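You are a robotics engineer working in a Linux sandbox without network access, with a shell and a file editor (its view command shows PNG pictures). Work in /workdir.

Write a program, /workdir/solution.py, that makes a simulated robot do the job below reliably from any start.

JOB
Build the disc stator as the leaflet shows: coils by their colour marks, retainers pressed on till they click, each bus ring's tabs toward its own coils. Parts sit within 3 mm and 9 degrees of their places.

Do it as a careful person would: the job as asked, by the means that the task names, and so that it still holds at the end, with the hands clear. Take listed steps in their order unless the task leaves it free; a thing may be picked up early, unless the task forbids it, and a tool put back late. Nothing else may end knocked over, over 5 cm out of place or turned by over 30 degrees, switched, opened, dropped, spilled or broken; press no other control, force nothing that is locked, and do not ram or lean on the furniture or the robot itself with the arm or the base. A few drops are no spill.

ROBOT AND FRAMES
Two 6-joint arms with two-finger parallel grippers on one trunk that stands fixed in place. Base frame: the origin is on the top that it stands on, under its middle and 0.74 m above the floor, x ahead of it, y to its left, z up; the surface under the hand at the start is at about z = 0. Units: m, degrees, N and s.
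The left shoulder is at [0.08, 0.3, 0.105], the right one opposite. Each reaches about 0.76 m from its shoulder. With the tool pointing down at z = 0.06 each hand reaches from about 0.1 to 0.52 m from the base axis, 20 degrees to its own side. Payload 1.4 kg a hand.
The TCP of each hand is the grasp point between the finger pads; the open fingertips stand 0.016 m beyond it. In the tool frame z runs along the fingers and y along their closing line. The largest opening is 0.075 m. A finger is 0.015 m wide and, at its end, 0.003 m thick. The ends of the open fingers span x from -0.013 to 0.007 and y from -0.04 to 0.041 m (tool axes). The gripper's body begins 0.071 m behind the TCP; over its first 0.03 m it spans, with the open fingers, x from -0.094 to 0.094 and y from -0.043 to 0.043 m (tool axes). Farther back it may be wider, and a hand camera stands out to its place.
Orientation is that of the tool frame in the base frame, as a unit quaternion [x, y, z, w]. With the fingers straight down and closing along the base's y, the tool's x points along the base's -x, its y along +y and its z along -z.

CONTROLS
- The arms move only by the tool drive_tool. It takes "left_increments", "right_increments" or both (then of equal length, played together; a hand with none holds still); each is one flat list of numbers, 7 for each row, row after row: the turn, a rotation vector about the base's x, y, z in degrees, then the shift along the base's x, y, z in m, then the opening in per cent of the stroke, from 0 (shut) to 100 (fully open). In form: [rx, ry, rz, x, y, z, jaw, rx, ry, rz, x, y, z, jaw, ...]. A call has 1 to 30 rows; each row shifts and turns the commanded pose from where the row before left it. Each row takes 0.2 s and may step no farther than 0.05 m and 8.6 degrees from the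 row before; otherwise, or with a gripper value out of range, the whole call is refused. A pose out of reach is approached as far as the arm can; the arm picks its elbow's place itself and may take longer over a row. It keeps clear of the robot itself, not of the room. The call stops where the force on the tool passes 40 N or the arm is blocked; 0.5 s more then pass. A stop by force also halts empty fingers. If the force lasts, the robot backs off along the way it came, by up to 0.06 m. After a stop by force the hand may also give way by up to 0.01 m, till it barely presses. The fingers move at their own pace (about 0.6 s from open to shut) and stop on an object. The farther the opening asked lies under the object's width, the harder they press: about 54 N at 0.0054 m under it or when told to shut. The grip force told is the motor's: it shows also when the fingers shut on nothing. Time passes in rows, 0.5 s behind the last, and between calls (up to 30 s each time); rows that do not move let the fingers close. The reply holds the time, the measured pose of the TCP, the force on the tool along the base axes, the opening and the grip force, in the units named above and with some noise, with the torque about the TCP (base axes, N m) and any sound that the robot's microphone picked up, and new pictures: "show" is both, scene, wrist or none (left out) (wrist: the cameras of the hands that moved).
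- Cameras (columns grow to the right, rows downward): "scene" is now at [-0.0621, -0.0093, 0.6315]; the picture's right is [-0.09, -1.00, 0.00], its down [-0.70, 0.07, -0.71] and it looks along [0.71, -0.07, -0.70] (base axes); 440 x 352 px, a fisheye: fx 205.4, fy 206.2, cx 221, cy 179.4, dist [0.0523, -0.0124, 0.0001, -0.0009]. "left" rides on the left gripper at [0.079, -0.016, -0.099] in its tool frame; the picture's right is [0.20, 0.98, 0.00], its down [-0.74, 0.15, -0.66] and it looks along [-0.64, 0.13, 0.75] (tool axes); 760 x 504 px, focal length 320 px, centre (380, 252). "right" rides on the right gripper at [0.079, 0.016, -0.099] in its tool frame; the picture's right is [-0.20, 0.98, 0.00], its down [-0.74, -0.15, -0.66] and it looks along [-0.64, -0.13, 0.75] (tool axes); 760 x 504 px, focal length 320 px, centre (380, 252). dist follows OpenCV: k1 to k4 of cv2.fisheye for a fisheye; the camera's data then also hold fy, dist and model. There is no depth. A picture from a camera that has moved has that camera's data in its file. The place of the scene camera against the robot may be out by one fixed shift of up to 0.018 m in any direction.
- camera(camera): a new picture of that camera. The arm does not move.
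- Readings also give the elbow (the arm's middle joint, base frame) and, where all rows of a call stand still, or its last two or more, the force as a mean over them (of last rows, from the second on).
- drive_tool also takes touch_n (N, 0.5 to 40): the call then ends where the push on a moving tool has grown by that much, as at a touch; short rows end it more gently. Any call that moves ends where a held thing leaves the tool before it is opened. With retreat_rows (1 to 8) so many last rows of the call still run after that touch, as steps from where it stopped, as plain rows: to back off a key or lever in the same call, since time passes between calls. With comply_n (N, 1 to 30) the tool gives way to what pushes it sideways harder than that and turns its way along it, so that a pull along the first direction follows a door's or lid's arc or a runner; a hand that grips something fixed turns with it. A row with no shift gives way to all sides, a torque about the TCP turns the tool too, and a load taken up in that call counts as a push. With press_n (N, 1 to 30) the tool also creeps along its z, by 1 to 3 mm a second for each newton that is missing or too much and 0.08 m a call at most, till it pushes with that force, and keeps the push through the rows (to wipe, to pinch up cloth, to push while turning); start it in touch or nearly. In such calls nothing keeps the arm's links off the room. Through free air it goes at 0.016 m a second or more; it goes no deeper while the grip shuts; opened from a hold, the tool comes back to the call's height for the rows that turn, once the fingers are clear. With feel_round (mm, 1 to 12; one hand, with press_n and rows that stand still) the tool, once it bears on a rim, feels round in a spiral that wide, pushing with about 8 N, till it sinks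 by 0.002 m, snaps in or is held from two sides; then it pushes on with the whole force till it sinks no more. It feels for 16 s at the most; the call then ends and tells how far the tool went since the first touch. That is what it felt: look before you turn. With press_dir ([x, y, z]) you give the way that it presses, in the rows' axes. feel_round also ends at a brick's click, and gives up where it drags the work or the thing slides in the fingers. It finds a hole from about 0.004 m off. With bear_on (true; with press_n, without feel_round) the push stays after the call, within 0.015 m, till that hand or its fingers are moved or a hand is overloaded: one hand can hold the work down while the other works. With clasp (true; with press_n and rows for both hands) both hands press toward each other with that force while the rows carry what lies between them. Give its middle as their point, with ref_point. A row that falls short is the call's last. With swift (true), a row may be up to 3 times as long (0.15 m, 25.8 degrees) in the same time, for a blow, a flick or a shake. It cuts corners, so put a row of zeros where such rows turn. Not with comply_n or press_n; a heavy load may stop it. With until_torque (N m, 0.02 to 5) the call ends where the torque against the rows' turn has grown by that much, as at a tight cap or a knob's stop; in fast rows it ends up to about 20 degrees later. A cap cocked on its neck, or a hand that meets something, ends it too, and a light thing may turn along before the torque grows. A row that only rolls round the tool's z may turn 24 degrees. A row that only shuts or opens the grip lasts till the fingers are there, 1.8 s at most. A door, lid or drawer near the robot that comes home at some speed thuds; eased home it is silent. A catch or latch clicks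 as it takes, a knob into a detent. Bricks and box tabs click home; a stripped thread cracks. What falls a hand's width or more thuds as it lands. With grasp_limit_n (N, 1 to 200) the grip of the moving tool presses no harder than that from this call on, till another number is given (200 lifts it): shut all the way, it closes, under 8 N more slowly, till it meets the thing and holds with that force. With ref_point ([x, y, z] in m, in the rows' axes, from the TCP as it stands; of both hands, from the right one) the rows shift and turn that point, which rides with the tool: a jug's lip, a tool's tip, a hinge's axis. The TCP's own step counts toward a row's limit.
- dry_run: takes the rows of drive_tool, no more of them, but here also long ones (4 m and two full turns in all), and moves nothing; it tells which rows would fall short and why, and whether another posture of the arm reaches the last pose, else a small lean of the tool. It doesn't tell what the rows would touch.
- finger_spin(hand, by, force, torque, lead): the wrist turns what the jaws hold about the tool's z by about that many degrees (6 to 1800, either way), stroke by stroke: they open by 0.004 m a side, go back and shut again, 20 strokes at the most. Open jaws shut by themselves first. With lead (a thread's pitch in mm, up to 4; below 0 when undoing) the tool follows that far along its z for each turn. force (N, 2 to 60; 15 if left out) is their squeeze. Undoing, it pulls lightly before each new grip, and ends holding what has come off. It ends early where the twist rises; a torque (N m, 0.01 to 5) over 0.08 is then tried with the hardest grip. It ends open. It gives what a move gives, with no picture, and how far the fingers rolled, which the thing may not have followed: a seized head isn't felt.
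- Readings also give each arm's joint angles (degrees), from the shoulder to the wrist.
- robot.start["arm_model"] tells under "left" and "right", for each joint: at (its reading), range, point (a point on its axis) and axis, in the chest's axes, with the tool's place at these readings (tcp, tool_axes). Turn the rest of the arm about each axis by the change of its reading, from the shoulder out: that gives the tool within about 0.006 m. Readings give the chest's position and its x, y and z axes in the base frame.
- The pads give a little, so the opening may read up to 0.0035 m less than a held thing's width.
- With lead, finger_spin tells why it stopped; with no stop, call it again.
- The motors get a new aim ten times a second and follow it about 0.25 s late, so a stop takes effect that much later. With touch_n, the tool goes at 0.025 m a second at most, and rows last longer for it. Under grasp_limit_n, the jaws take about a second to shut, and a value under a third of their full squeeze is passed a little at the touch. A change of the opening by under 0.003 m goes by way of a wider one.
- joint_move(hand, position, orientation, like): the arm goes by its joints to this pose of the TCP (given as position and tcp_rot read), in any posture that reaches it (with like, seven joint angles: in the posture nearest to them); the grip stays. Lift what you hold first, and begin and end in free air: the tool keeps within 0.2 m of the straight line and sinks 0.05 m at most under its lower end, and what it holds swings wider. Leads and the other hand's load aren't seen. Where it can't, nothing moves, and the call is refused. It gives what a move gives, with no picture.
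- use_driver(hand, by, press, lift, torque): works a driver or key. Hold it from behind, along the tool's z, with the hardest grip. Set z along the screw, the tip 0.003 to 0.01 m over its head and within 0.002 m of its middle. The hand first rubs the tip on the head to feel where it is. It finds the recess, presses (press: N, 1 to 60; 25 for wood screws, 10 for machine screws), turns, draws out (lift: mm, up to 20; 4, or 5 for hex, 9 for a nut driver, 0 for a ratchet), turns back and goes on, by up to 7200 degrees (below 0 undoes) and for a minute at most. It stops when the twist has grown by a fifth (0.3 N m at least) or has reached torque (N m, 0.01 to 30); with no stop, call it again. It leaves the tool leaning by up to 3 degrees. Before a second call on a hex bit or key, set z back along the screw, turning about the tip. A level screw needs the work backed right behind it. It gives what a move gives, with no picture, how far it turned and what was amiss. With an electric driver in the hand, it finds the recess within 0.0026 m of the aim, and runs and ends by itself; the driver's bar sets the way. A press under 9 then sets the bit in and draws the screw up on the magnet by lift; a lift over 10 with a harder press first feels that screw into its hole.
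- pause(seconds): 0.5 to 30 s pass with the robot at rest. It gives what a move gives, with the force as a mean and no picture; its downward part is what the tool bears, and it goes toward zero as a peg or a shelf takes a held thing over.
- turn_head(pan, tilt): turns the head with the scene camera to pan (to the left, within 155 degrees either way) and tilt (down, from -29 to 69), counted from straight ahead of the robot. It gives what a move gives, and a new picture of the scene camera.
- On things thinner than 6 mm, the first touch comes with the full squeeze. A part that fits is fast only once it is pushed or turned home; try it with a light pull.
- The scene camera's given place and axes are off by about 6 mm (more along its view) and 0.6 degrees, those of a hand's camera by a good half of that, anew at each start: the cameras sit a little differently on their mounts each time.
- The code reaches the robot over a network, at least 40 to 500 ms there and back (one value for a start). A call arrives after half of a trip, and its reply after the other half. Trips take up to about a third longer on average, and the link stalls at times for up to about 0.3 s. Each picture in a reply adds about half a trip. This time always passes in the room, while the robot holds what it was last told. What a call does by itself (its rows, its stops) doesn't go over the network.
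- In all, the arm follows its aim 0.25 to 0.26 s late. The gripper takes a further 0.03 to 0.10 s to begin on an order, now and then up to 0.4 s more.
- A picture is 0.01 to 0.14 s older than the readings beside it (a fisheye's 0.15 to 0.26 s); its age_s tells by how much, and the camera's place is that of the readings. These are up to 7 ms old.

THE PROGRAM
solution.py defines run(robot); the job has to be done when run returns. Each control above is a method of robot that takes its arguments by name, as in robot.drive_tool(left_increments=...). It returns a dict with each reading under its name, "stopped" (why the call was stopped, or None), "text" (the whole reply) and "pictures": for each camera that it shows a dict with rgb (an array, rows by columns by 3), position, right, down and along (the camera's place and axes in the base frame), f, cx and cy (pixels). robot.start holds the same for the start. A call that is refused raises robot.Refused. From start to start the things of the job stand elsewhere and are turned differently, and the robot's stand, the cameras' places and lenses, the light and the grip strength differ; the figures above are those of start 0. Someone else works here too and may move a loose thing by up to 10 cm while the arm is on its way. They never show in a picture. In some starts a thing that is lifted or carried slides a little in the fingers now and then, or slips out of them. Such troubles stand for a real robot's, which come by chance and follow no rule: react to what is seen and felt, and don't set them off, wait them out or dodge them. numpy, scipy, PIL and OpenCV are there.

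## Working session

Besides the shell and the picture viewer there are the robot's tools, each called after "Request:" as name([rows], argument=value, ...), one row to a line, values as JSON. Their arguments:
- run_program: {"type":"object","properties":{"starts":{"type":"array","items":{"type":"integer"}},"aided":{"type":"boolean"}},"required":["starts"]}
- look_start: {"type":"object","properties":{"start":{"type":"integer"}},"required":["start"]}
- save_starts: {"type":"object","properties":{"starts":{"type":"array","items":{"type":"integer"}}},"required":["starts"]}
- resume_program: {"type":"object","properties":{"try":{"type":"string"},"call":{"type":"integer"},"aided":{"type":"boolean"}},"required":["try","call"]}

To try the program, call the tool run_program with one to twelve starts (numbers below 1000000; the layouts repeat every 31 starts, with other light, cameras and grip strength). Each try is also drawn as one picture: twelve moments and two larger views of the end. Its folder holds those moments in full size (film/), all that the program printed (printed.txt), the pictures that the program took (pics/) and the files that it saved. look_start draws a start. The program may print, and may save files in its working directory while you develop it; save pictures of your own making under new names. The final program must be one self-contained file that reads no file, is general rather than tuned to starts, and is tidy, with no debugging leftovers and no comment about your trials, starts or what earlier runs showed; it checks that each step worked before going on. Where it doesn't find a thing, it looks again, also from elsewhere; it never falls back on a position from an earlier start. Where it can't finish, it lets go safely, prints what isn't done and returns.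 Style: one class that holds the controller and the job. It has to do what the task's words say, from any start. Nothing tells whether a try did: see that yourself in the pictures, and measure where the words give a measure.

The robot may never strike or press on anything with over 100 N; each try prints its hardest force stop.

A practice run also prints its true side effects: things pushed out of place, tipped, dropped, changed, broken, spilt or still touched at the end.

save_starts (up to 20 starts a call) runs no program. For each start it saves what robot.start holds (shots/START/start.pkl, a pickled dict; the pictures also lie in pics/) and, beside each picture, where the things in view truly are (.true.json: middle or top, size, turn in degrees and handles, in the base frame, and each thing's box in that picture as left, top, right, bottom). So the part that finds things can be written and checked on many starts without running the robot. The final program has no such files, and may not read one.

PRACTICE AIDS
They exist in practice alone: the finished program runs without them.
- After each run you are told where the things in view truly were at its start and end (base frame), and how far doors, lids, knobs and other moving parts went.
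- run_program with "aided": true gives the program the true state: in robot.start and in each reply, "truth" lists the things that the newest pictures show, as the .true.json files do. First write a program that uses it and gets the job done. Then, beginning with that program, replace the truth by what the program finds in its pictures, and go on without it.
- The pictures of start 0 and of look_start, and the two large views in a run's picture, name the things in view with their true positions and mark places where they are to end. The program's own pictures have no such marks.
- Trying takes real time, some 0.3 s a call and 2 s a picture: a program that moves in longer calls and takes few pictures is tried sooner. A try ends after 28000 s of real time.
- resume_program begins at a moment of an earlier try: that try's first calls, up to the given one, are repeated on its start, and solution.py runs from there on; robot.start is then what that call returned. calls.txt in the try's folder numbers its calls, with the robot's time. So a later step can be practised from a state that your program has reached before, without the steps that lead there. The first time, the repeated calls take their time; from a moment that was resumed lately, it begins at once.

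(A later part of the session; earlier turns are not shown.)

```bash
cd /workdir/src; sed -n 1,360p d_job.py
```

```text
# ---------------------------------------------------------------- the job

class StatorBuilder:
    """Finds the parts, fits them to the yoke one by one and checks each. An action that goes wrong
    raises RuntimeError; the next one is then chosen from what the cameras show."""

    def __init__(self, robot):
        self.robot = robot
        self.arms = [describe_arm(robot.start, name) for name in ('left', 'right')]
        self.clicked = False    # whether a catch was last heard to take, rather than to let go
        self.read(robot.start)
        self.tables = {}        # the table's colour as each camera sees it
        self.yoke = self.leaflet = None
        self.scene_shift = flat()
        self.stator = YOKE      # the yoke's shape with the parts that are on their seats
        self.loose = []         # the other things on the table, in the base frame
        self.lost = None        # where a part was when it got away
        self.missed = []        # the tool's poses at which the present part could not be gripped
        self.shifts = 0         # how often the present part has been set down
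        self.seat_costs = {}
        self.sides = cycle((80, -80, 0))
        teeth = [flat(yaw=60 * k) @ flat(PIN_RADIUS * MM) for k in range(6)]
        seats = [(COILS[k % 3], teeth[k], COIL_SEAT) for k in (0, 3, 1, 4, 2, 5)]
        seats += [(RETAINER, tooth, TOOTH_TOP) for tooth in teeth]
        seats += [(RINGS[colour], flat(yaw=60 * colour), HUB_TOP + 8 * colour) for colour in range(3)]
        self.seats = [Record(shape=shape, pose=raised(place, level * MM + shape.half)) for shape, place, level in seats]

    def build(self):
        try:
            self.prepare()
            while self.seats:
                self.fit_next()
        except (RuntimeError, LookupError, self.robot.Refused) as trouble:
            print(f'Stopped: {trouble}.')
        for action, arm in product((self.set_down, self.set_down, self.let_go, self.park), self.arms):
            if arm.held or action == self.park:
                with suppress(RuntimeError, self.robot.Refused):
                    action(arm)
        missing = ', '.join(seat.shape.name for seat in self.seats)
        print(f'Not fitted: {missing}.' if missing else 'The stator is built.')

    def prepare(self):
        for arm in self.arms:
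            self.calibrate_camera(arm)
            self.park(arm)
        scene = self.scene_view()
        guess = self.find_yoke(scene)
        turns = [flat(0.58, 0.1, yaw=yaw) for yaw in range(-24, 25, 2)]
        self.leaflet = search(scene, LEAFLET, turns, grid(0.007, 0.15, 0.35, 0), 0.01)[0][1]
        places = [self.calibrate_arm(arm, guess) for arm in self.arms]
        middle = np.mean(places, axis=0)
        for arm, place in zip(self.arms, places):
            arm.shift = frame(place=middle - place)
        self.scene_shift = frame(place=middle - guess[:3, 3])
        self.yoke, self.leaflet = frame(self.yoke[:3, :3], middle), self.scene_shift @ self.leaflet
        self.survey()

    def fit_next(self):
        """Works on till one more part is on its seat."""
        shape, count = self.seats[0].shape, len(self.seats)
        self.missed, self.shifts = [], 0
        for _ in range(40):
            try:
                self.advance(shape)
            except RuntimeError as trouble:
                print(f'Planning afresh for a {shape.name}: {trouble}.')
            if len(self.seats) < count:
                print(f'Fitted a {shape.name}.')
                return
        raise RuntimeError(f'a {shape.name} could not be fitted')

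    def advance(self, shape):
        """Takes the next action that brings a part of that shape nearer to a seat."""
        self.seat_costs = {}
        arm = next((arm for arm in self.arms if arm.held), None)
        if arm is None:
            self.find(shape)
            if self.free(shape):
                self.pick(*self.choose_part(shape))
            return
        seat = self.choose_seat(arm, arm.held.shape, inverse(arm.held.pose), arm.held.width, True)
        if arm.held.shape is shape and arm.held.tries and np.isfinite(seat.cost):
            arm.held.tries -= 1
            self.insert(arm, seat.seat, seat.pose)
        else:
            self.set_down(arm)
            if self.shifts > 1:
                self.look_at(self.yoke, next(self.sides))

    def free(self, shape):
        return [seat for seat in self.seats if seat.shape is shape]

    def spare(self, shape):
        return [part for part in self.loose if part.shape is shape]

    # ------------------------------------------------------------ motion

    def read(self, reply):
        self.reply, sound = reply, reply.get('heard') or ''
        if 'snap' in sound or 'pop' in sound:
            self.clicked = 'pop' not in sound
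        for arm in self.arms:
            told = np.radians(reply[f'{arm.name}_joint angles'])[JOINTS]
            angles = unchain(arm, read_pose(reply, arm.name), told)
            arm.angles, arm.width = told if angles is None else angles, reply[f'{arm.name}_grip_width']

    def drive(self, arm, postures, **options):
        """Sends one row for each posture. Tells whether nothing stopped the arm."""
        for batch in batches(arm, postures):
            self.read(self.robot.drive_tool(**batch, **options))
            if arm.held and (arm.width < 5 * MM or 'left the tool' in self.reply['text']):
                self.lost, arm.held = tool_pose(arm), None
                self.set_jaws(arm, STROKE)
                raise RuntimeError('it slipped out of the fingers')
            if self.reply['stopped']:
                return False
        return True

    def move(self, arm, *goals, pace=0.01, **options):
        """Goes straight from pose to pose, as far as they are in reach. Tells whether nothing stopped it."""
        path = [arm.angles]
        for pose in (start @ nudge(share * offset(start, goal)) for start, goal in zip((tool_pose(arm),) + goals, goals)
                     for share in np.linspace(0, 1, 2 + int(distance(start, goal) / 0.005))[1:]):
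            angles = solve(arm, pose, path[-1], True)
            if angles is None:
                break
            path.append(angles)
        return self.drive(arm, paced(arm, path, pace), **options)

    def approach(self, arm, goal):
        """Comes down onto a pose close by, as the sticky joints then come to rest alike each time."""
        above = backed(goal, max(5 * MM, tool_pose(arm)[2, 3] - goal[2, 3] - 2 * MM))
        return self.move(arm, above, goal, pace=0.003, touch_n=12)

    def travel(self, arm, goal):
        """Goes up, across and down to a pose, with the other arm parked."""
        self.make_way(arm)
        self.cross(arm, goal)

    def cross(self, arm, goal):
        angles = solve(arm, goal, None, True)
        if angles is None:
            raise RuntimeError('the place is out of reach')
        for _ in range(3):
            if self.drive(arm, paced(arm, route(arm, angles), 0.04)) and alike(goal, tool_pose(arm), 0.02, 5):
                return
            if self.reply['stopped'] and 'left the tool' not in self.reply['text']:
                break
        raise RuntimeError('the arm was held up on its way')

    def is_clear(self, arm, goal):
        """Whether the arm would keep off the robot's body and the parked arm on its way to a pose in reach."""
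        self.make_way(arm)
        postures = paced(arm, route(arm, solve(arm, goal, None, True)), 0.04)
        batch = batches(arm, postures[::-(len(postures) // ROWS + 1)][::-1])[0]
        return 'would meet' not in self.robot.dry_run(**batch)['text']

    def make_way(self, arm):
        for other in self.arms:
            if other is not arm:
                self.park(other)

    def park(self, arm):
        goal = arm.base @ flat(yaw=40 * arm.side) @ flat(0.21, z=0.13) @ pointing(0)
        if distance(tool_pose(arm), goal) > 0.04:
            self.cross(arm, goal)

    def set_jaws(self, arm, opening):
        arm.opening = min(opening, STROKE)
        self.drive(arm, [arm.angles] * 3)

    # ------------------------------------------------------------ calibration

    def calibrate_camera(self, arm):
        """Finds how the camera sits on its mount from the outline of the open fingers, over another
        background if need be."""
        picture, fingers = self.robot.start['pictures'][arm.name], finger_shape(arm.width)
        self.tables[arm.name] = make_view(picture, given_pose(picture)).table
        for heading in (30, -20, 60, 0):
            view = make_view(picture, arm.mount, self.tables[arm.name])
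            guess = search(view, fingers, [flat()], grid(1.5 * MM, 12 * MM, 12 * MM, 12 * MM), MM)[0][1]
            found = fit(view, fingers, guess, [], (5, 5, 5, 0.25, 0.25, 0.25))
            if found.share > 0.85:
                arm.eye = inverse(found.pose) @ arm.mount
                return
            self.cross(arm, arm.base @ flat(yaw=heading * arm.side) @ flat(0.24, z=0.14) @ pointing(0))
            picture = self.robot.camera(camera=arm.name)['pictures'][arm.name]
        raise RuntimeError(f'the {arm.name} camera does not show its fingers')

    def find_yoke(self, scene):
        turns = [flat(0.33, 0.05, yaw=yaw) for yaw in range(0, 180, 10)]
        for pan in (-15, 35, 10):
            score, pose = search(scene, YOKE, turns, grid(0.008, 0.22, 0.4, 0), 0.007)[0]
            if score > 0.25:
                turns = [pose @ flat(yaw=yaw) for yaw in range(-6, 7, 2)]
                return search(scene, YOKE, turns, grid(0.002, 0.01, 0.01, 0), 0.005)[0][1]
            scene = self.scene_view(pan)
        raise LookupError('the yoke is not in sight')

    def calibrate_arm(self, arm, guess):
        """Fits the errors of an arm's readings to views of the yoke from several postures. Gives the
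        yoke's place as that arm has it."""
        sights, self.yoke = [], guess
        for turn, back, pitch, lean in ((0, 0.02, 0, 0), (55, 0.1, 10, 0), (95, 0.02, 0, 8), (0, 0.14, 5, -8),
                                        (-55, 0.08, 0, 8), (-95, 0.02, 0, -8), (-20, 0.06, 20, 0), (25, -0.03, 0, 0)):
            pose = self.viewpoint(arm, self.yoke, turn, back, pitch, lean)
            if pose is not None:
                with suppress(RuntimeError):
                    self.travel(arm, pose)
                view = self.snap(arm)
                found = self.seek_yoke(view, self.in_hand(arm), 0.06, 5)
                if found.share > 0.6 and found.count > 60:
                    sights.append((arm.angles, inverse(view.pose) @ found.pose, found.information))
                    self.adjust(arm, sights, guess)
        if len(sights) < 2:
            raise LookupError(f'the {arm.name} hand does not find the yoke')
        return self.yoke[:3, 3]

    def adjust(self, arm, sights, guess):
        """Solves for the joints' offsets, the tool's offset and the yoke's place."""
        spread = np.r_[np.radians([1, 1, 1, 1.5, 2.5, 2.5]), [3 * MM] * 3, np.radians([0.4] * 3), 0.015, 0.015, 8]
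        play = np.diag(np.r_[[0.6 * MM] * 3, np.radians([0.12] * 3)] ** 2)
        weights = [np.linalg.inv(np.linalg.cholesky(np.linalg.inv(information + np.eye(6)) + play))
                   for _, _, information in sights]

        def misfit(scaled):
            values = scaled * spread
            arm.bias, arm.tip = values[:6], arm.eye @ nudge(values[6:12]) @ inverse(arm.eye)
            self.yoke = guess @ flat(*values[12:14], yaw=values[14])
            return np.concatenate([weight @ offset(tool_pose(arm, angles) @ arm.eye @ seen, self.yoke)
                                   for weight, (angles, seen, _) in zip(weights, sights)] + [scaled])

        return misfit(least_squares(misfit, np.zeros(15), loss='soft_l1', f_scale=2).x)

    # ------------------------------------------------------------ looking

    def snap(self, arm):
        picture = self.robot.camera(camera=arm.name)['pictures'][arm.name]
        angles = unchain(arm, given_pose(picture) @ inverse(arm.mount), arm.angles)
        arm.angles = arm.angles if angles is None else angles
        return make_view(picture, tool_pose(arm) @ arm.eye, self.tables[arm.name])

    def scene_view(self, pan=10):
        picture = self.robot.turn_head(pan=pan, tilt=58)['pictures']['scene']
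        view = make_view(picture, self.scene_shift @ given_pose(picture), self.tables.get('scene'))
        self.tables['scene'] = view.table
        return view

    def in_hand(self, arm):
        """The fingers and what they hold, as shapes and poses."""
        tool = tool_pose(arm)
        return [(finger_shape(arm.width), tool)] + ([(arm.held.shape, tool @ arm.held.pose)] if arm.held else [])

    def known(self, without=None):
        """The things on the table whose shapes are known, with their poses."""
        parts = [(part.shape, part.pose) for part in self.loose if part is not without and part.shape is not LUMP]
        return parts + [(self.stator, self.yoke), (LEAFLET, self.leaflet)]

    def obstacles(self, near, without=None):
        """Everything that stands on the table near a pose, as shapes and poses."""
        things = [(part.shape, self.grounded(part.shape, part.pose)) for part in self.loose if part is not without]
        things += [(self.stator, levelled(self.yoke)), (COLUMN, flat())] + [(COLUMN, arm.base) for arm in self.arms]
        return [(shape, pose) for shape, pose in things if apart(pose, near) < 0.25] + [(LEAFLET, self.leaflet)]

    def on_table(self, shape, pose):
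        """Whether a loose part lies on the table alone."""
        return apart(pose, self.yoke) > YOKE_RADIUS and rest_of(shape, pose) is not None

    def grounded(self, shape, pose):
        """A loose part's pose without the error in height and tilt of the view that showed it."""
        return settled(shape, pose) if self.on_table(shape, pose) else pose

    def seek_yoke(self, view, others, span, tilt):
        turns = [levelled(self.yoke) @ flat(yaw=yaw) for yaw in range(-12, 13, 4)]
        guess = search(view, self.stator, turns, grid(0.003, span, span, 0), 0.003, others)[0][1]
        return fit(view, self.stator, guess, others, (10, 10, 3 * tilt, tilt, tilt, 5), (14, 10, 8, 5, 3, 3))

    def track_yoke(self, arm, view):
        """Updates the yoke's pose to what this view shows. Tells whether it was made out. The parts on it
        help to find it, but they have play, so its own edges decide."""
        hand, bare = self.in_hand(arm), Record(edges=YOKE.edges, bodies=self.stator.bodies)
        found = fit(view, self.stator, levelled(self.yoke), hand, (4, 4, 3, 0.8, 0.8, 1.5), (8, 5, 3, 3))
        if found.share < 0.6:
            found = max(found, self.seek_yoke(view, hand, 0.11, 2), key=lambda entry: entry.share)
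        if found.share < 0.5 or found.count < 40:
            return False
        self.yoke = fit(view, bare, found.pose, hand, (1, 1, 1, 0.4, 0.4, 0.4), (3, 2, 2)).pose
        return True

    def track_held(self, arm, view):
        """Updates how the held part lies in the fingers. Tells whether it was made out."""
        tool, held, fingers = tool_pose(arm), arm.held, self.in_hand(arm)[:1]
        found = fit(view, held.shape, tool @ held.pose, fingers, (0.7, 0.7, 0.7, 1, 1, 2))
        if found.share < 0.75:
            tip = flat(z=0.012)
            turns = [tool @ tip @ nudge([0, 0, 0, 0, pivot, 0]) @ inverse(tip) @ held.pose
                     for pivot in np.radians(np.arange(-42, 43, 6))]
            shifts = grid(1.5 * MM, 12 * MM, 1.5 * MM, 12 * MM) @ tool[:3, :3].T
            fits = [fit(view, held.shape, pose, fingers, (5, 5, 5, 10, 10, 10))
                    for _, pose in search(view, held.shape, turns, shifts, 1.2 * MM, fingers)[:4]]
            found = max(fits + [found], key=lambda entry: entry.count * entry.share)
        if found.share > 0.55:
            held.pose = inverse(tool) @ found.pose
        return found.share > 0.55

    def viewpoint(self, arm, target, turn=0, back=0, pitch=0, lean=0):
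        """A pose from which the hand's camera sees a place on the table, or None."""
        heading = bearing(target[:2, 3] - arm.base[:2, 3]) + turn
        for farther, pitched in product(np.arange(0, 0.25, 0.03), (pitch, pitch + 12)):
            pose = flat(*target[:2, 3], CRUISE, heading) @ flat(-back - farther) @ pointing(0, pitched, lean)
            if strain(arm, pose, [STROKE], self.obstacles(pose), 0.012) < 2 and self.is_clear(arm, pose):
                return pose
        return None

    def look_at(self, target, turn=0, sought=None):
        """Looks at a place with the nearer hand, from the given side if it can."""
        arms = sorted(self.arms, key=lambda arm: apart(arm.base, target))
        for arm, more in product(arms, (0, 40, -40, 80, -80, 120, -120)):
            pose = self.viewpoint(arm, target, turn + more)
            if pose is not None:
                arm.opening = STROKE
                with suppress(RuntimeError):
                    self.travel(arm, pose)
                self.notice(arm, self.snap(arm), sought)
                return

    def notice(self, arm, view, sought=None):
        """Updates all that a hand's view shows. A sought shape is also looked for on top of other things."""
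        found = fit(view, LEAFLET, self.leaflet, self.in_hand(arm), (15, 15, 0.5, 0.2, 0.2, 3), (20, 10, 4, 2))
        if found.count >= 12 and found.share > 0.7:
            self.leaflet = levelled(found.pose)
        in_sight = apart(self.yoke, view.pose) < 0.25 and image_of(view, self.yoke[None, :3, 3])[1]
        tracked = in_sight and self.track_yoke(arm, view)
        if tracked and sought is not RETAINER:
            for seat in self.free(sought):
                if self.height_on(arm, view, seat) < 3 * MM:
                    self.fill(seat)
        for part in list(self.loose):
            if apart(part.pose, view.pose) < 0.35:
                self.review(arm, view, part)
        for shapes in (*zip(COILS, RINGS), [RETAINER]):
            anywhere = any(shape is sought for shape in shapes)
            self.discover(arm, view, shapes, anywhere, 0 if anywhere and tracked else YOKE_RADIUS + 0.012)

    def review(self, arm, view, part):
        """Measures a known part anew, or forgets it, if the view shows enough of its place."""
        shape, pose, others = part.shape, self.grounded(part.shape, part.pose), self.in_hand(arm) + self.known(part)
        if len(visible(view, shape, pose, others)) < 0.4 * len(facing(view, shape, pose)):
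            return
        self.forget(part)
        if shape is not LUMP:
            found = max((fit(view, shape, start, others, (5, 5, 4, 2, 2, 5)) for start in (pose, part.pose)),
                        key=lambda entry: entry.share)
            if found.share < 0.8:
                pixel = image_of(view, pose[None, :3, 3])[0][0]
                again = identify(view, [shape], pixel, others, not self.on_table(shape, pose))
                found = again if again.shape and again.share > found.share + 0.05 else found
            if found.share > SURE:
                self.record(shape, right_way_up(view, shape, found.pose, others, pose[:3, 2]), view)
```

```bash
cd /workdir/src; sed -n 361,700p d_job.py; cat debug.py exp_f.py exp_h.py
```

```text
    def discover(self, arm, view, shapes, anywhere, keep_off):
        """Identifies the patches of one shade that aren't known things, as far as they keep off the yoke."""
        tried = []
        for _ in range(12):
            others = self.in_hand(arm) + self.known()
            pixels = blobs(view, shapes[0].shade, others, anywhere)
            places = ((pixel, flat(*ground(view, pixel, 0.012))) for pixel in pixels)
            pixel, place = next(((pixel, place) for pixel, place in places
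                                 if apart(place, view.pose) < 0.35 and apart(place, self.yoke) >= keep_off
                                 and all(np.linalg.norm(pixel - other) > 8 for other in tried)), (None, None))
            if pixel is None:
                return
            tried.append(pixel)
            found = identify(view, shapes, pixel, others, anywhere)
            if found.shape and apart(found.pose, self.yoke) >= keep_off - 0.005:
                self.record(found.shape, right_way_up(view, found.shape, found.pose, others), view)
            elif apart(place, self.yoke) > 0.125 and all(apart(place, part.pose) > 0.045 for part in self.loose):
                self.loose.append(Record(shape=LUMP, pose=standing(LUMP, place), view=view))

    def record(self, shape, pose, view=None):
        """Notes a loose part, in place of what was thought to lie there."""
        self.loose = [part for part in self.loose if apart(part.pose, pose)
                      > (0.05 if part.shape is LUMP else 0.022 * (part.shape.shade == shape.shade))]
        self.loose.append(Record(shape=shape, pose=pose, view=view))

    def forget(self, part):
        self.loose = [other for other in self.loose if other is not part]

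    def survey(self):
        """Has a hand look at every patch in the scene camera's picture that is not a known part."""
        for arm in self.arms:
            self.park(arm)
        scene, fixed = self.scene_view(), [(self.stator, self.yoke), (LEAFLET, self.leaflet)]
        hints = [(flat(*ground(scene, pixel, 0.012)), shade)
                 for shade in (RED, YELLOW, BLUE, WHITE) for pixel in blobs(scene, shade, fixed)]
        for place, shade in sorted(hints, key=lambda hint: -hint[0][1, 3]):
            if (min(apart(place, arm.base) for arm in self.arms) < 0.7 and apart(place, self.yoke) > YOKE_RADIUS + 0.008
                    and all(part.shape.shade != shade or apart(part.pose, place) > 0.03 for part in self.loose)):
                self.look_at(place)

    def find(self, shape):
        """Looks again, and from elsewhere, till a part is known for each free seat of that shape."""
        def lacking():
            return len(self.spare(shape)) < len(self.free(shape))

        if lacking() and self.lost is not None:
            self.look_at(self.lost, 0, shape)
        if lacking():
            self.survey()
        places = [part.pose for part in self.spare(LUMP)] + [self.yoke] + [self.lost] * (self.lost is not None)
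        sweep = [(arm.base @ flat(yaw=heading * arm.side) @ flat(radius), 0)
                 for radius, heading in product((0.3, 0.45, 0.17), (40, 0, 75, -40, -80)) for arm in self.arms]
        for place, turn in [(place, turn) for turn in (0, 80, -80) for place in places] + sweep:
            if lacking():
                self.look_at(place, turn, shape)
        self.lost = None
        if lacking() and not self.spare(shape):
            raise LookupError(f'no {shape.name} is found')

    # ------------------------------------------------------------ planning

    def seat_strain(self, arm, shape, target, tool, lenient=False):
        """The strain of lowering a part, with the tool so on it, to a pose in the yoke's frame."""
        if tool[2, 2] > -np.cos(np.radians(27)):
            return np.inf
        lift, width = shape.entry + shape.half + 12 * MM - target[2, 3], shape.grips[0].width
        return stroke_strain(arm, levelled(self.yoke) @ target @ tool, lift, (width, width + 6 * MM),
                             self.obstacles(self.yoke), 2.8 * MM, lenient)

    def choose_seat(self, arm, shape, tool, width, lenient=False):
        """The free seat, and the part's pose on it, that an arm reaches best with its tool so on the part."""
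        best = Record(cost=np.inf)
        for seat, turn in product(self.free(shape), range(0, 360, shape.repeat)):
            if width == shape.grips[0].width and best.cost > 0.5:
                cost = self.seat_strain(arm, shape, seat.pose @ flat(yaw=turn), tool, lenient)
                best = Record(cost=cost, seat=seat, pose=seat.pose @ flat(yaw=turn)) if cost < best.cost else best
        return best

    def seat_cost(self, arm, shape, tool, width):
        """The cost of the best seat, which is the same for all holds that the part's symmetry makes alike."""
        tool = flat(yaw=-((bearing(tool[:2, 1]) + 1) // shape.repeat * shape.repeat)) @ tool
        key = arm.name, shape.name, *tool.round(3).ravel()
        if key not in self.seat_costs:
            self.seat_costs[key] = self.choose_seat(arm, shape, tool, width).cost + 3 * apart(arm.base, self.yoke)
        return self.seat_costs[key]

    def best_hold(self, arm, shape, pose, bound, part=None):
        """The hold on a part lying so that leads to a seat most easily, if any costs less than the bound.
        A detour is a hold by which the part is first set down elsewhere, or turned."""
        best, things, lying = Record(cost=bound, tool=None), self.obstacles(pose, part), rest_of(shape, pose)
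        detour = 12 * (1 + self.shifts)
        least = detour + TURN_COST * (lying.turns - 1) if lying and lying.turns else 0
        stubs = [(Record(bodies=shape.bodies[1:]), flat())]
        for pitch, way in product(PITCHES, shape.grips):
            cost = abs(pitch) / 6 + way.cost
            if cost + least >= best.cost or abs(pose[2, :3] @ way.axis) > 0.6:
                continue
            tool = grip_pose(pose, way, pitch)
            if clearance(apply(tool, finger_points(way.width + PLAY)), stubs) > MM:
                cost += stroke_strain(arm, pose @ tool, HOVER, [way.width + PLAY], things, 0.008)
                cost += 15 * sum(alike(pose @ tool, other, 0.015, 10) for other in self.missed)
                if cost + least < best.cost:
                    onward = direct = self.seat_cost(arm, shape, tool, way.width)
                    if direct > detour and cost + detour < best.cost:
                        onward = min(direct, detour + landings(shape, tool, way.width)[0].cost)
                    if part and cost + onward < best.cost and not self.is_clear(arm, pose @ tool):
                        cost += LAST_RESORT
                    if cost + onward < best.cost:
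                        best = Record(cost=cost + onward, tool=tool, width=way.width, direct=onward == direct)
        return best

    def choose_part(self, shape):
        """The arm, the part and the hold that lead to a seat most easily. A part that has fallen on the
        yoke comes first; if none can be gripped, what lies in the way is moved."""
        wanted = sorted(self.spare(shape), key=lambda part: apart(part.pose, self.yoke))
        named = [part for part in self.loose if part.shape is not LUMP]
        strays = [part for part in named if apart(part.pose, self.yoke) < YOKE_RADIUS + part.shape.radius / 2]
        others = [part for part in named
                  if part.shape is not shape and any(apart(part.pose, one.pose) < 0.09 for one in wanted)]
        for parts in (strays, wanted, others):
            best = None, None, Record(cost=np.inf)
            for part, arm in sorted(product(parts, self.arms), key=lambda pair: apart(pair[0].pose, pair[1].base)):
                hold = self.best_hold(arm, part.shape, self.grounded(part.shape, part.pose), best[2].cost - 0.5, part)
                best = best if hold.tool is None else (arm, part, hold)
            if best[0]:
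                return best
        self.look_at(wanted[0].pose, next(self.sides), shape)
        raise RuntimeError('no hand can grip it where it lies')

    def is_bare(self, place, shape, margin):
        return apart(place, self.yoke) > YOKE_RADIUS + shape.radius + margin and all(
            apart(place, part.pose) > part.shape.radius + shape.radius + margin for part in self.loose)

    def choose_spot(self, arm):
        """A free place for the held part from which the way to a seat is short: the pose in which it is
        let go, and the one in which it then lies."""
        shape, tool = arm.held.shape, inverse(arm.held.pose)
        fitter = min(self.arms, key=lambda one: min(self.seat_cost(one, shape, grip_pose(flat(), way, pitch), way.width)
                                                    for way, pitch in product(shape.grips[:2], PITCHES[:3])))
        places = [flat(x, y) for x, y, _ in grid(0.03, 0.18, 0.45, 0) + (0.29, 0.1, 0)]
        places = sorted((place for place in places if self.is_bare(place, shape, 0.03)),
                        key=lambda place: sum((apart(place, one.base) - 0.28) ** 2 for one in (arm, fitter)))
        for landing in landings(shape, tool, arm.held.width):
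            best, count = Record(cost=np.inf), 0
            for place, turn in product(places, (0, 45, -45, 90, -90)):
                heading = bearing(place[:2, 3] - arm.base[:2, 3]) + turn
                place = place @ flat(yaw=heading - bearing(-(landing.pose @ tool)[:2, 0]))
                goal = place @ landing.pose @ tool
                cost = stroke_strain(arm, goal, CARRY, [arm.held.width + PLAY], self.obstacles(place), 0.008)
                if cost < min(6, best.cost):
                    cost += min(self.best_hold(one, shape, place @ landing.final, min(best.cost, 200) - cost).cost
                                for one in self.arms)
                    if cost < best.cost - 0.1 and self.is_clear(arm, goal):
                        best = Record(cost=cost, pose=place @ landing.pose, final=place @ landing.final)
                    count += 1
                    if best.cost < 2 + count / 3 or count > 40:
                        break
            if np.isfinite(best.cost):
                return best
        raise RuntimeError('there is no free place for it')

    # ------------------------------------------------------------ handling

    def refind(self, arm, shape, pose):
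        """Looks at the part that lay at that pose; gives it and its pose, turned as it was."""
        view = self.snap(arm)
        self.notice(arm, view)
        options = [(part, part.pose @ flat(yaw=turn) @ flip) for part in self.spare(shape) if part.view is view
                   for turn in range(0, 360, shape.repeat) for flip in [flat()] + [FLIP] * (not len(shape.signs.edges))]
        options = [(part, now) for part, now in options if alike(pose, now, 0.035, 15)]
        if not options:
            self.lost = pose
            raise RuntimeError('it is no longer as it lay')
        return min(options, key=lambda option: np.linalg.norm(offset(pose, option[1]) * (1, 1, 1, 0.01, 0.01, 0.01)))

    def pick(self, arm, part, hold):
        shape, pose, opening = part.shape, self.grounded(part.shape, part.pose), hold.width + PLAY
        self.missed.append(pose @ hold.tool)
        arm.opening = STROKE
        self.travel(arm, backed(pose @ hold.tool, HOVER))
        part, pose = self.refind(arm, shape, pose)
        things = self.obstacles(pose, part)
        if np.isinf(strain(arm, self.grounded(shape, pose) @ hold.tool, [opening], things, MM, True)):
            raise RuntimeError('there is no room for the fingers')
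        arm.opening = min(opening, STROKE)
        self.move(arm, backed(pose @ hold.tool, HOVER - 0.008))
        self.move(arm, backed(pose @ hold.tool, MM), touch_n=10)
        for attempt in range(5):
            part, pose = self.refind(arm, shape, pose)
            if alike(pose @ hold.tool, tool_pose(arm), (2 + 0.4 * attempt) * MM, 2.5 + attempt):
                break
            if attempt == 4 or self.reply[f'{arm.name}_ft_force'][2] > 15:
                self.move(arm, backed(tool_pose(arm), HOVER))
                raise RuntimeError('the fingers do not get around it')
            self.approach(arm, pose @ hold.tool)
        self.set_jaws(arm, 0)
        if abs(arm.width - hold.width + MM) > 4 * MM:
            self.set_jaws(arm, opening)
            raise RuntimeError('the fingers did not close on it')
        self.forget(part)
        self.missed.pop()
        held = inverse(tool_pose(arm)) @ pose
        held[1, 3] = inverse(hold.tool)[1, 3]
        arm.held = Record(shape=shape, pose=held, width=hold.width, tries=2 * hold.direct)
        self.move(arm, backed(tool_pose(arm), HOVER))
        self.track_held(arm, self.snap(arm))

    def release(self, arm, play, lift):
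        width, arm.held = arm.held.width, None
        self.set_jaws(arm, width + play)
        self.move(arm, backed(tool_pose(arm), lift))

    def let_go(self, arm):
        """Lowers the held part onto whatever lies below it."""
        self.press(arm, 0.2, 4)
        self.release(arm, PLAY, HOVER)

    def set_down(self, arm):
        """Puts the held part on a bare piece of the table, as nearly upright as the hold allows."""
        held = arm.held
        spot, pose = self.choose_spot(arm), held.pose
        self.travel(arm, raised(spot.pose, CARRY) @ inverse(held.pose))
        view = self.snap(arm)
        self.track_held(arm, view)
        self.notice(arm, view)
        if not self.is_bare(spot.pose, held.shape, 0.015):
            raise RuntimeError('the place chosen for it is taken')
        if not alike(pose, held.pose, 0.01, 8):
            raise RuntimeError('it has shifted in the fingers')
        if self.move(arm, raised(spot.pose, 0.015) @ inverse(held.pose), touch_n=8):
            self.move(arm, raised(spot.pose, -0.02) @ inverse(held.pose), pace=0.002, touch_n=4)
        self.shifts += 1
        self.lost = spot.final
        self.record(held.shape, tool_pose(arm) @ held.pose @ inverse(spot.pose) @ spot.final)
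        self.release(arm, PLAY, HOVER + 0.005)
        self.set_jaws(arm, STROKE)
        self.notice(arm, self.snap(arm))

    def misplacement(self, arm, target):
        """How the held part lies off a pose in the yoke's frame, by a new picture that shows both."""
        view = self.snap(arm)
        if not self.track_held(arm, view):
            raise RuntimeError('it is not made out in the fingers')
        if not self.track_yoke(arm, view):
            raise RuntimeError('the yoke is not made out')
        return offset(self.yoke @ target, tool_pose(arm) @ arm.held.pose)

    def line_up(self, arm, target, height):
        """Brings the held part so high over a pose in the yoke's frame."""
        above = raised(target, height)
        for attempt in range(12):
            error = self.misplacement(arm, above)
            if np.isinf(self.seat_strain(arm, arm.held.shape, target, inverse(arm.held.pose), True)):
                raise RuntimeError('the hand cannot bring it onto that seat as it is held')
            if (np.linalg.norm(error[:2]) < (0.6 + 0.1 * attempt) * MM and abs(error[2]) < 2.5 * MM
                    and np.abs(error[3:]).max() < np.radians(1.5 + 0.15 * attempt)):
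                return
            left = error * np.r_[[0.25 * (np.linalg.norm(error[:2]) < 2 * MM)] * 2, 0, 0, 0, 0]
            self.approach(arm, self.yoke @ above @ nudge(left) @ inverse(arm.held.pose))
        raise RuntimeError('it does not line up with its seat')

    def press(self, arm, depth, force):
        """Goes down till the push has grown by that force."""
        self.move(arm, raised(tool_pose(arm), -depth), pace=0.003, touch_n=force)

    def insert(self, arm, seat, target):
        """Lowers the held part onto a seat and lets go. A retainer must click, or be seen to lie as low
        as one that has."""
        shape = arm.held.shape
        entry = shape.entry + shape.half - target[2, 3]
        self.travel(arm, levelled(self.yoke) @ raised(target, entry + 12 * MM) @ inverse(arm.held.pose))
        for _ in range(3):
            self.line_up(arm, target, entry + 3 * MM)
            self.clicked = False
            for force in (6, 12):
                self.press(arm, entry + 13 * MM, force)
                height = 0 if self.clicked else self.misplacement(arm, target)[2]
                if not 3.5 * MM < height < entry - MM:
                    break
            if height < 4 * MM:
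                break
            self.move(arm, raised(tool_pose(arm), entry + 8 * MM - height), touch_n=10)
        else:
            raise RuntimeError('it does not go onto its seat')
        self.release(arm, 6 * MM, entry + 12 * MM)
        height = self.inspect(arm, seat)
        if shape is RETAINER and (self.clicked or height < 4 * MM):
            self.press_home(arm, seat)
            height = self.inspect(arm, seat)
        if not (self.clicked or height < 1.6 * MM if shape is RETAINER else height < 3 * MM):
            self.lost = self.yoke
            raise RuntimeError('it is not seen on its seat')
        self.fill(seat)

    def press_home(self, arm, seat):
        """Presses on a retainer's top with the shut fingertips, which cannot draw it out of its catch again."""
        opening, points = arm.opening, apply(tool_pose(arm), finger_points(0))
        tip = points[points[:, 2] < points[:, 2].min() + MM].mean(axis=0)
        above = frame(place=raised(self.yoke @ seat.pose, seat.shape.half + 12 * MM)[:3, 3] - tip) @ tool_pose(arm)
        self.move(arm, above)
        self.set_jaws(arm, 0)
        for force in (8, 16):
            self.press(arm, 0.035, force)
            if self.clicked:
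                break
        self.move(arm, raised(tool_pose(arm), 0.016))
        self.set_jaws(arm, opening)

    def inspect(self, arm, seat):
        view = self.snap(arm)
        self.track_yoke(arm, view)
        return self.height_on(arm, view, seat)

    def height_on(self, arm, view, seat):
        """How high over a seat the view shows its part; infinite if it isn't there."""
        target = self.yoke @ seat.pose
        found = fit(view, seat.shape, target, self.in_hand(arm) + [(self.stator, self.yoke)], (1, 1, 5, 2, 2, 3))
        height = offset(target, found.pose)[2]
        seen = found.share > 0.55 and found.count >= 25 and alike(raised(target, max(height, 0)), found.pose, 3 * MM, 6)
        return height if seen else np.inf

    def fill(self, seat):
        self.seats = [other for other in self.seats if other is not seat]
        self.loose = [part for part in self.loose if distance(part.pose, self.yoke @ seat.pose) > 0.01]
        self.stator = joined([(self.stator, flat()), (seat.shape, seat.pose)])


def run(robot):
    StatorBuilder(robot).build()


# ======== development logging ========
import pickle as _pk, time as _tm, functools as _ft
np.set_printoptions(suppress=True, linewidth=220, precision=2)
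_S = Record(n=0, depth=0, pics=[], last=None, t0=_tm.time(), quiet=0)
_F = open('dbg.txt', 'w'); _print = print
def _p(*a): _print('  ' * _S.depth + ' '.join(str(x) for x in a), file=_F, flush=True)
def print(*a):
    _p(*a)
    if not a[0].startswith('Fitted'): _print(f'#{_S.n}', *a)
def _o(e): return str(np.r_[e[:3] * 1e3, np.degrees(e[3:])].round(2))
def _w(T): return str(np.r_[T[:3, 3] * 1e3, bearing(T[:2, 0]), np.degrees(np.arccos(np.clip(T[2, 2], -1, 1)))].round(1))
class _Robot:
    def __init__(s, r): s.r = r; s.start = r.start; s.Refused = r.Refused
    def __getattr__(s, k):
        def f(**kw):
            _S.n += 1
            out = getattr(s.r, k)(**kw)
            extra = [l for l in out['text'].split('\n') if not l.startswith(('left_', 'right_', 'time', 'chest', 'head', 'left joints', 'right joints'))]
            if k == 'drive_tool' and extra:
                h = 'left' if 'left_increments' in kw else 'right'
                _p(f'#{_S.n}', {a: b for a, b in kw.items() if 'incr' not in a}, 'F', out[h + '_ft_force'], 'z', out[h + '_position'][2], 'w', out[h + '_grip_width'], ' | '.join(extra).replace('the force on the tool changed by as much as was asked; the commanded pose now lies on the row\'s line, as far along as the tool got', 'TOUCH')[:230])
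            elif k == 'dry_run' and 'every row' not in out['text']: _p(f'#{_S.n} DRY', out['text'][-170:])
            elif 'heard' in out['text'] or 'heard' in out: _p(f'#{_S.n}', k, 'HEARD', out.get('heard'), extra)
            if 'truth' in out: _S.truth = out['truth']
            return out
        return f
def _wrap(name, before=None, after=None, nest=False):
    g = getattr(StatorBuilder, name)
    @_ft.wraps(g)
    def f(self, *a, **k):
        t = _tm.process_time(); st = before(self, *a, **k) if before else None
        _S.depth += nest
        try: r = g(self, *a, **k)
        finally: _S.depth -= nest
        _S.dt = _tm.process_time() - t
        if after: after(self, r, st, *a, **k)
        return r
    setattr(StatorBuilder, name, f)
_fit = fit
def fit(view, shape, pose, others, spread, *a):
    _S.last = r = _fit(view, shape, pose, others, spread, *a)
    if hasattr(view, 'log'): view.log.append((getattr(shape, 'name', 'leaflet' if shape is LEAFLET else 'yoke'), pose, r.pose, r.share, r.count))
    return r
def _snap(self, v, st, arm):
    v.log = []; v.n = _S.n
    _S.pics.append(dict(n=_S.n, hand=arm.name, pose=v.pose, table=v.table, tool=tool_pose(arm), width=arm.width, log=v.log, yoke=self.yoke, angles=arm.angles, leaflet=self.leaflet,
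                        held=arm.held and (arm.held.shape.name, arm.held.pose), fitted=list(_S.fitted), loose=[(p.shape.name, p.pose) for p in self.loose]))
_S.fitted = []
_wrap('snap', after=_snap)
_wrap('calibrate_camera', after=lambda s, r, st, arm: _p('camera', arm.name, _o(offset(arm.mount, arm.eye)), _S.last.share))
_wrap('adjust', after=lambda s, r, st, arm, sg, *a: _p('adjust', arm.name, len(sg), 'share %.2f %d' % (_S.last.share, _S.last.count), 'rms %.2f' % np.sqrt(np.mean(r[:-15] ** 2)), np.degrees(arm.bias), _o(offset(np.eye(4), arm.tip)), _w(s.yoke)))
_wrap('survey', lambda s, *a: _p('survey'), lambda s, r, st, *a: _p('leaflet', _w(s.leaflet), *['\n    ' + p.shape.name + _w(p.pose) for p in s.loose]), 1)
_wrap('look_at', lambda s, t, turn=0, sought=None: _p(f'#{_S.n} look', _w(t), turn, sought and sought.name))
def _nt(s, r, st, arm, v, *a):
    gone = [p for p in st if not any(q.shape is p.shape and distance(p.pose, q.pose) < 0.02 for q in s.loose)]
    new = [p for p in s.loose if not any(q.shape is p.shape and distance(p.pose, q.pose) < 0.02 and abs(p.pose[2, 2] - q.pose[2, 2]) < 0.1 for q in st)]
    _S.pics[-1]['after'] = [(p.shape.name, p.pose) for p in s.loose if p.view is v]
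    if gone or new or _S.dt > 2: _p(f'  #{_S.n} notice cpu {_S.dt:.1f}', *['-' + p.shape.name + _w(p.pose) for p in gone], *['+' + p.shape.name + _w(p.pose) for p in new])
_wrap('notice', lambda s, *a: list(s.loose), _nt)
_wrap('choose_part', after=lambda s, r, st, *a: _p(f'#{_S.n} t={s.reply["time"]} choose', r[0].name, r[1].shape.name, _w(r[1].pose), 'pitch %.0f' % np.degrees(np.arcsin(-(r[1].pose @ r[2].tool)[2, 0])), 'w', r[2].width, 'cost %.1f cpu %.1f' % (r[2].cost, _S.dt)))
_wrap('choose_spot', after=lambda s, r, st, arm: _p('spot', _w(r.pose), '->', _w(r.final), 'pitch %.0f' % np.degrees(np.arcsin(-(r.pose @ inverse(arm.held.pose))[2, 0])), 'cost %.1f cpu %.1f' % (r.cost, _S.dt)))
_wrap('pick', nest=1)
_wrap('refind', after=lambda s, r, st, arm, *a: _p(f'#{_S.n} refind', _w(r[1]), 'tool', _w(tool_pose(arm)), 'cpu %.1f' % _S.dt))
def _best(v, name): return '%.2f %d' % max([(l[3], l[4]) for l in v.log if l[0] == name] or [(0, 0)])
_wrap('track_held', lambda s, arm, v, *a: arm.held.pose, lambda s, r, st, arm, v, *a: _p(f'#{_S.n} held', _o(offset(st, arm.held.pose)), _best(v, arm.held.shape.name), 'w', arm.width, '' if r else 'NOT SEEN'))
def _ty(s, r, st, arm, v):
    m = ''
    if arm.held and getattr(_S, 'seat', None) is not None: m = 'ERR ' + _o(offset(s.yoke @ _S.seat, tool_pose(arm) @ arm.held.pose))
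    if arm.held or not r or _S.dt > 0.5: _p(f'   #{_S.n} yoke', _w(s.yoke), '/'.join('%.2f %d' % l[3:] for l in v.log if l[0] == 'yoke'), m, '' if r else 'NOT SEEN', 'cpu %.1f' % _S.dt)
_wrap('track_yoke', after=_ty)
def _ins(s, arm, seat, target): _S.seat = target; _p(f'#{_S.n} insert', arm.name, 'seat', _w(target), 'held', _w(inverse(arm.held.pose)))
_wrap('insert', _ins, nest=1)
_wrap('set_down', lambda s, *a: _p(f'#{_S.n} set down'), nest=1)
def _ck(s, r, st, arm, v, seat, *a):
    _p(f'#{_S.n} CHECK {r * 1e3:.2f} {_S.last.share:.2f} {_S.last.count}', _o(offset(s.yoke @ seat.pose, _S.last.pose)), 'clicked' * s.clicked)
_wrap('height_on', after=_ck)
_wrap('fill', after=lambda s, r, st, seat: _S.fitted.append((seat.shape.name, seat.pose)))
_wrap('press_home', lambda s, *a: _p(f'#{_S.n} press home'), nest=1)
def run(robot):
    try: StatorBuilder(_Robot(robot)).build()
    finally:
        _pk.dump(_S.pics, open('log.pkl', 'wb')); print('cpu %.0f real %.0f' % (_tm.process_time(), _tm.time() - _S.t0))

_prepare = StatorBuilder.prepare
def _tumble(self):
    _prepare(self)
    rng = np.random.default_rng(int(abs(self.yoke[0, 3]) * 1e6))
    spots = []
    for shape in (RETAINER, RETAINER, RETAINER, COILS[0], COILS[1], COILS[2]):
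        try:
            opts = []
            for part, arm, way, p0 in product(self.spare(shape), self.arms, shape.grips[:2] if shape is not RETAINER else shape.grips, (43, -43, 34, -30)):
                if apart(part.pose, arm.base) > 0.45 or any(apart(part.pose, s) < 0.05 for s in spots) or part.pose[2, 2] < 0.9: continue
                pose = self.grounded(shape, part.pose); tool = grip_pose(pose, way, p0)
                c = stroke_strain(arm, pose @ tool, HOVER, [way.width + PLAY], self.obstacles(pose, part), 0.008)
                if c > 4: continue
                for p1 in (75, 65, 55, 45):
                    drop = flat(*pose[:2, 3], 0.075) @ pointing(bearing(np.cross((pose @ tool)[:3, 1], UP)), -np.sign(p0) * p1)
                    if strain(arm, drop, [STROKE], self.obstacles(pose, part), 0.008) < 6:
                        opts.append((c / 4 - (abs(p0) + p1) / 10 + rng.uniform(0, 1), arm, part, Record(tool=tool, width=way.width, direct=True), drop, p0, p1)); break
            if not opts: _p('no option', shape.name); continue
            _, arm, part, hold, drop, p0, p1 = min(opts, key=lambda o: o[0])
            place = levelled(part.pose); self.missed = []
            self.pick(arm, part, hold)
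            self.move(arm, raised(tool_pose(arm), 0.03)); self.move(arm, drop, pace=0.03)
            arm.held = None; self.set_jaws(arm, STROKE)
            spots.append(place); _p('DROP', shape.name, _w(place), p0, p1)
            for turn in (0, 70, -70):
                self.look_at(place, turn, shape)
            spots += [p.pose for p in self.spare(shape) if p.pose[2, 2] < 0.9]
        except RuntimeError as e:
            _p('ERR', e)
            for arm in self.arms:
                if arm.held: arm.held = None; self.set_jaws(arm, STROKE)
    _p('TUMBLED', *['\n    ' + p.shape.name + _w(p.pose) for p in self.loose])
StatorBuilder.prepare = _tumble

def run(robot):
    import pickle, time
    job = StatorBuilder(robot); out = []
    for arm in job.arms: job.park(arm)
    rng = np.random.default_rng(int(abs(job.arms[0].angles[1]) * 1e6))
    while len(out) < 1300:
        k = rng.integers(2); arm, other = job.arms[k], job.arms[1 - k]
        which = rng.choice(['own', 'own', 'other', 'column'])
        centre = dict(own=arm.base, other=other.base, column=flat())[which]
        b = rng.uniform(-120, 120)
        tilt = rng.choice([0, rng.uniform(0, 60), rng.uniform(30, 60)])
        tool = flat(yaw=b + rng.uniform(-70, 70)) @ nudge([0, 0, 0, 0, np.radians(tilt), 0]) @ pointing(rng.uniform(-180, 180))
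        opening = rng.choice([0, 0.045, 0.075])
        z = rng.choice([0.003, 0.003, 0.04, 0.09])
        poses = [centre @ flat(yaw=b) @ flat(r, z=z) @ flat(yaw=-b) @ tool @ flat(z=-0.016) for r in np.arange(0.2, 0.02, -0.008)]
        if headroom(poses[0], opening) < -0.012: continue
        q = solve(arm, poses[0])
        if q is None: continue
        qs = [q]
        for p in poses[1:]:
            q = solve(arm, p, qs[-1], True)
            if q is None: break
            qs.append(q)
        if len(qs) < 10: continue
        lead = paced(arm, route(arm, qs[0]), 0.04)
        lead = lead[::-(len(lead) // 7 + 1)][::-1]
        postures = np.vstack([lead, qs[1:]])[:30]
        arm.opening = opening
        text = robot.dry_run(**batches(arm, postures)[0])['text']
        out.append(dict(arm=arm.name, which=which, b=b, tilt=tilt, opening=opening, z=z, lead=len(lead), postures=postures, text=text, other=other.angles))
    pickle.dump(out, open('probe.pkl', 'wb'))
```

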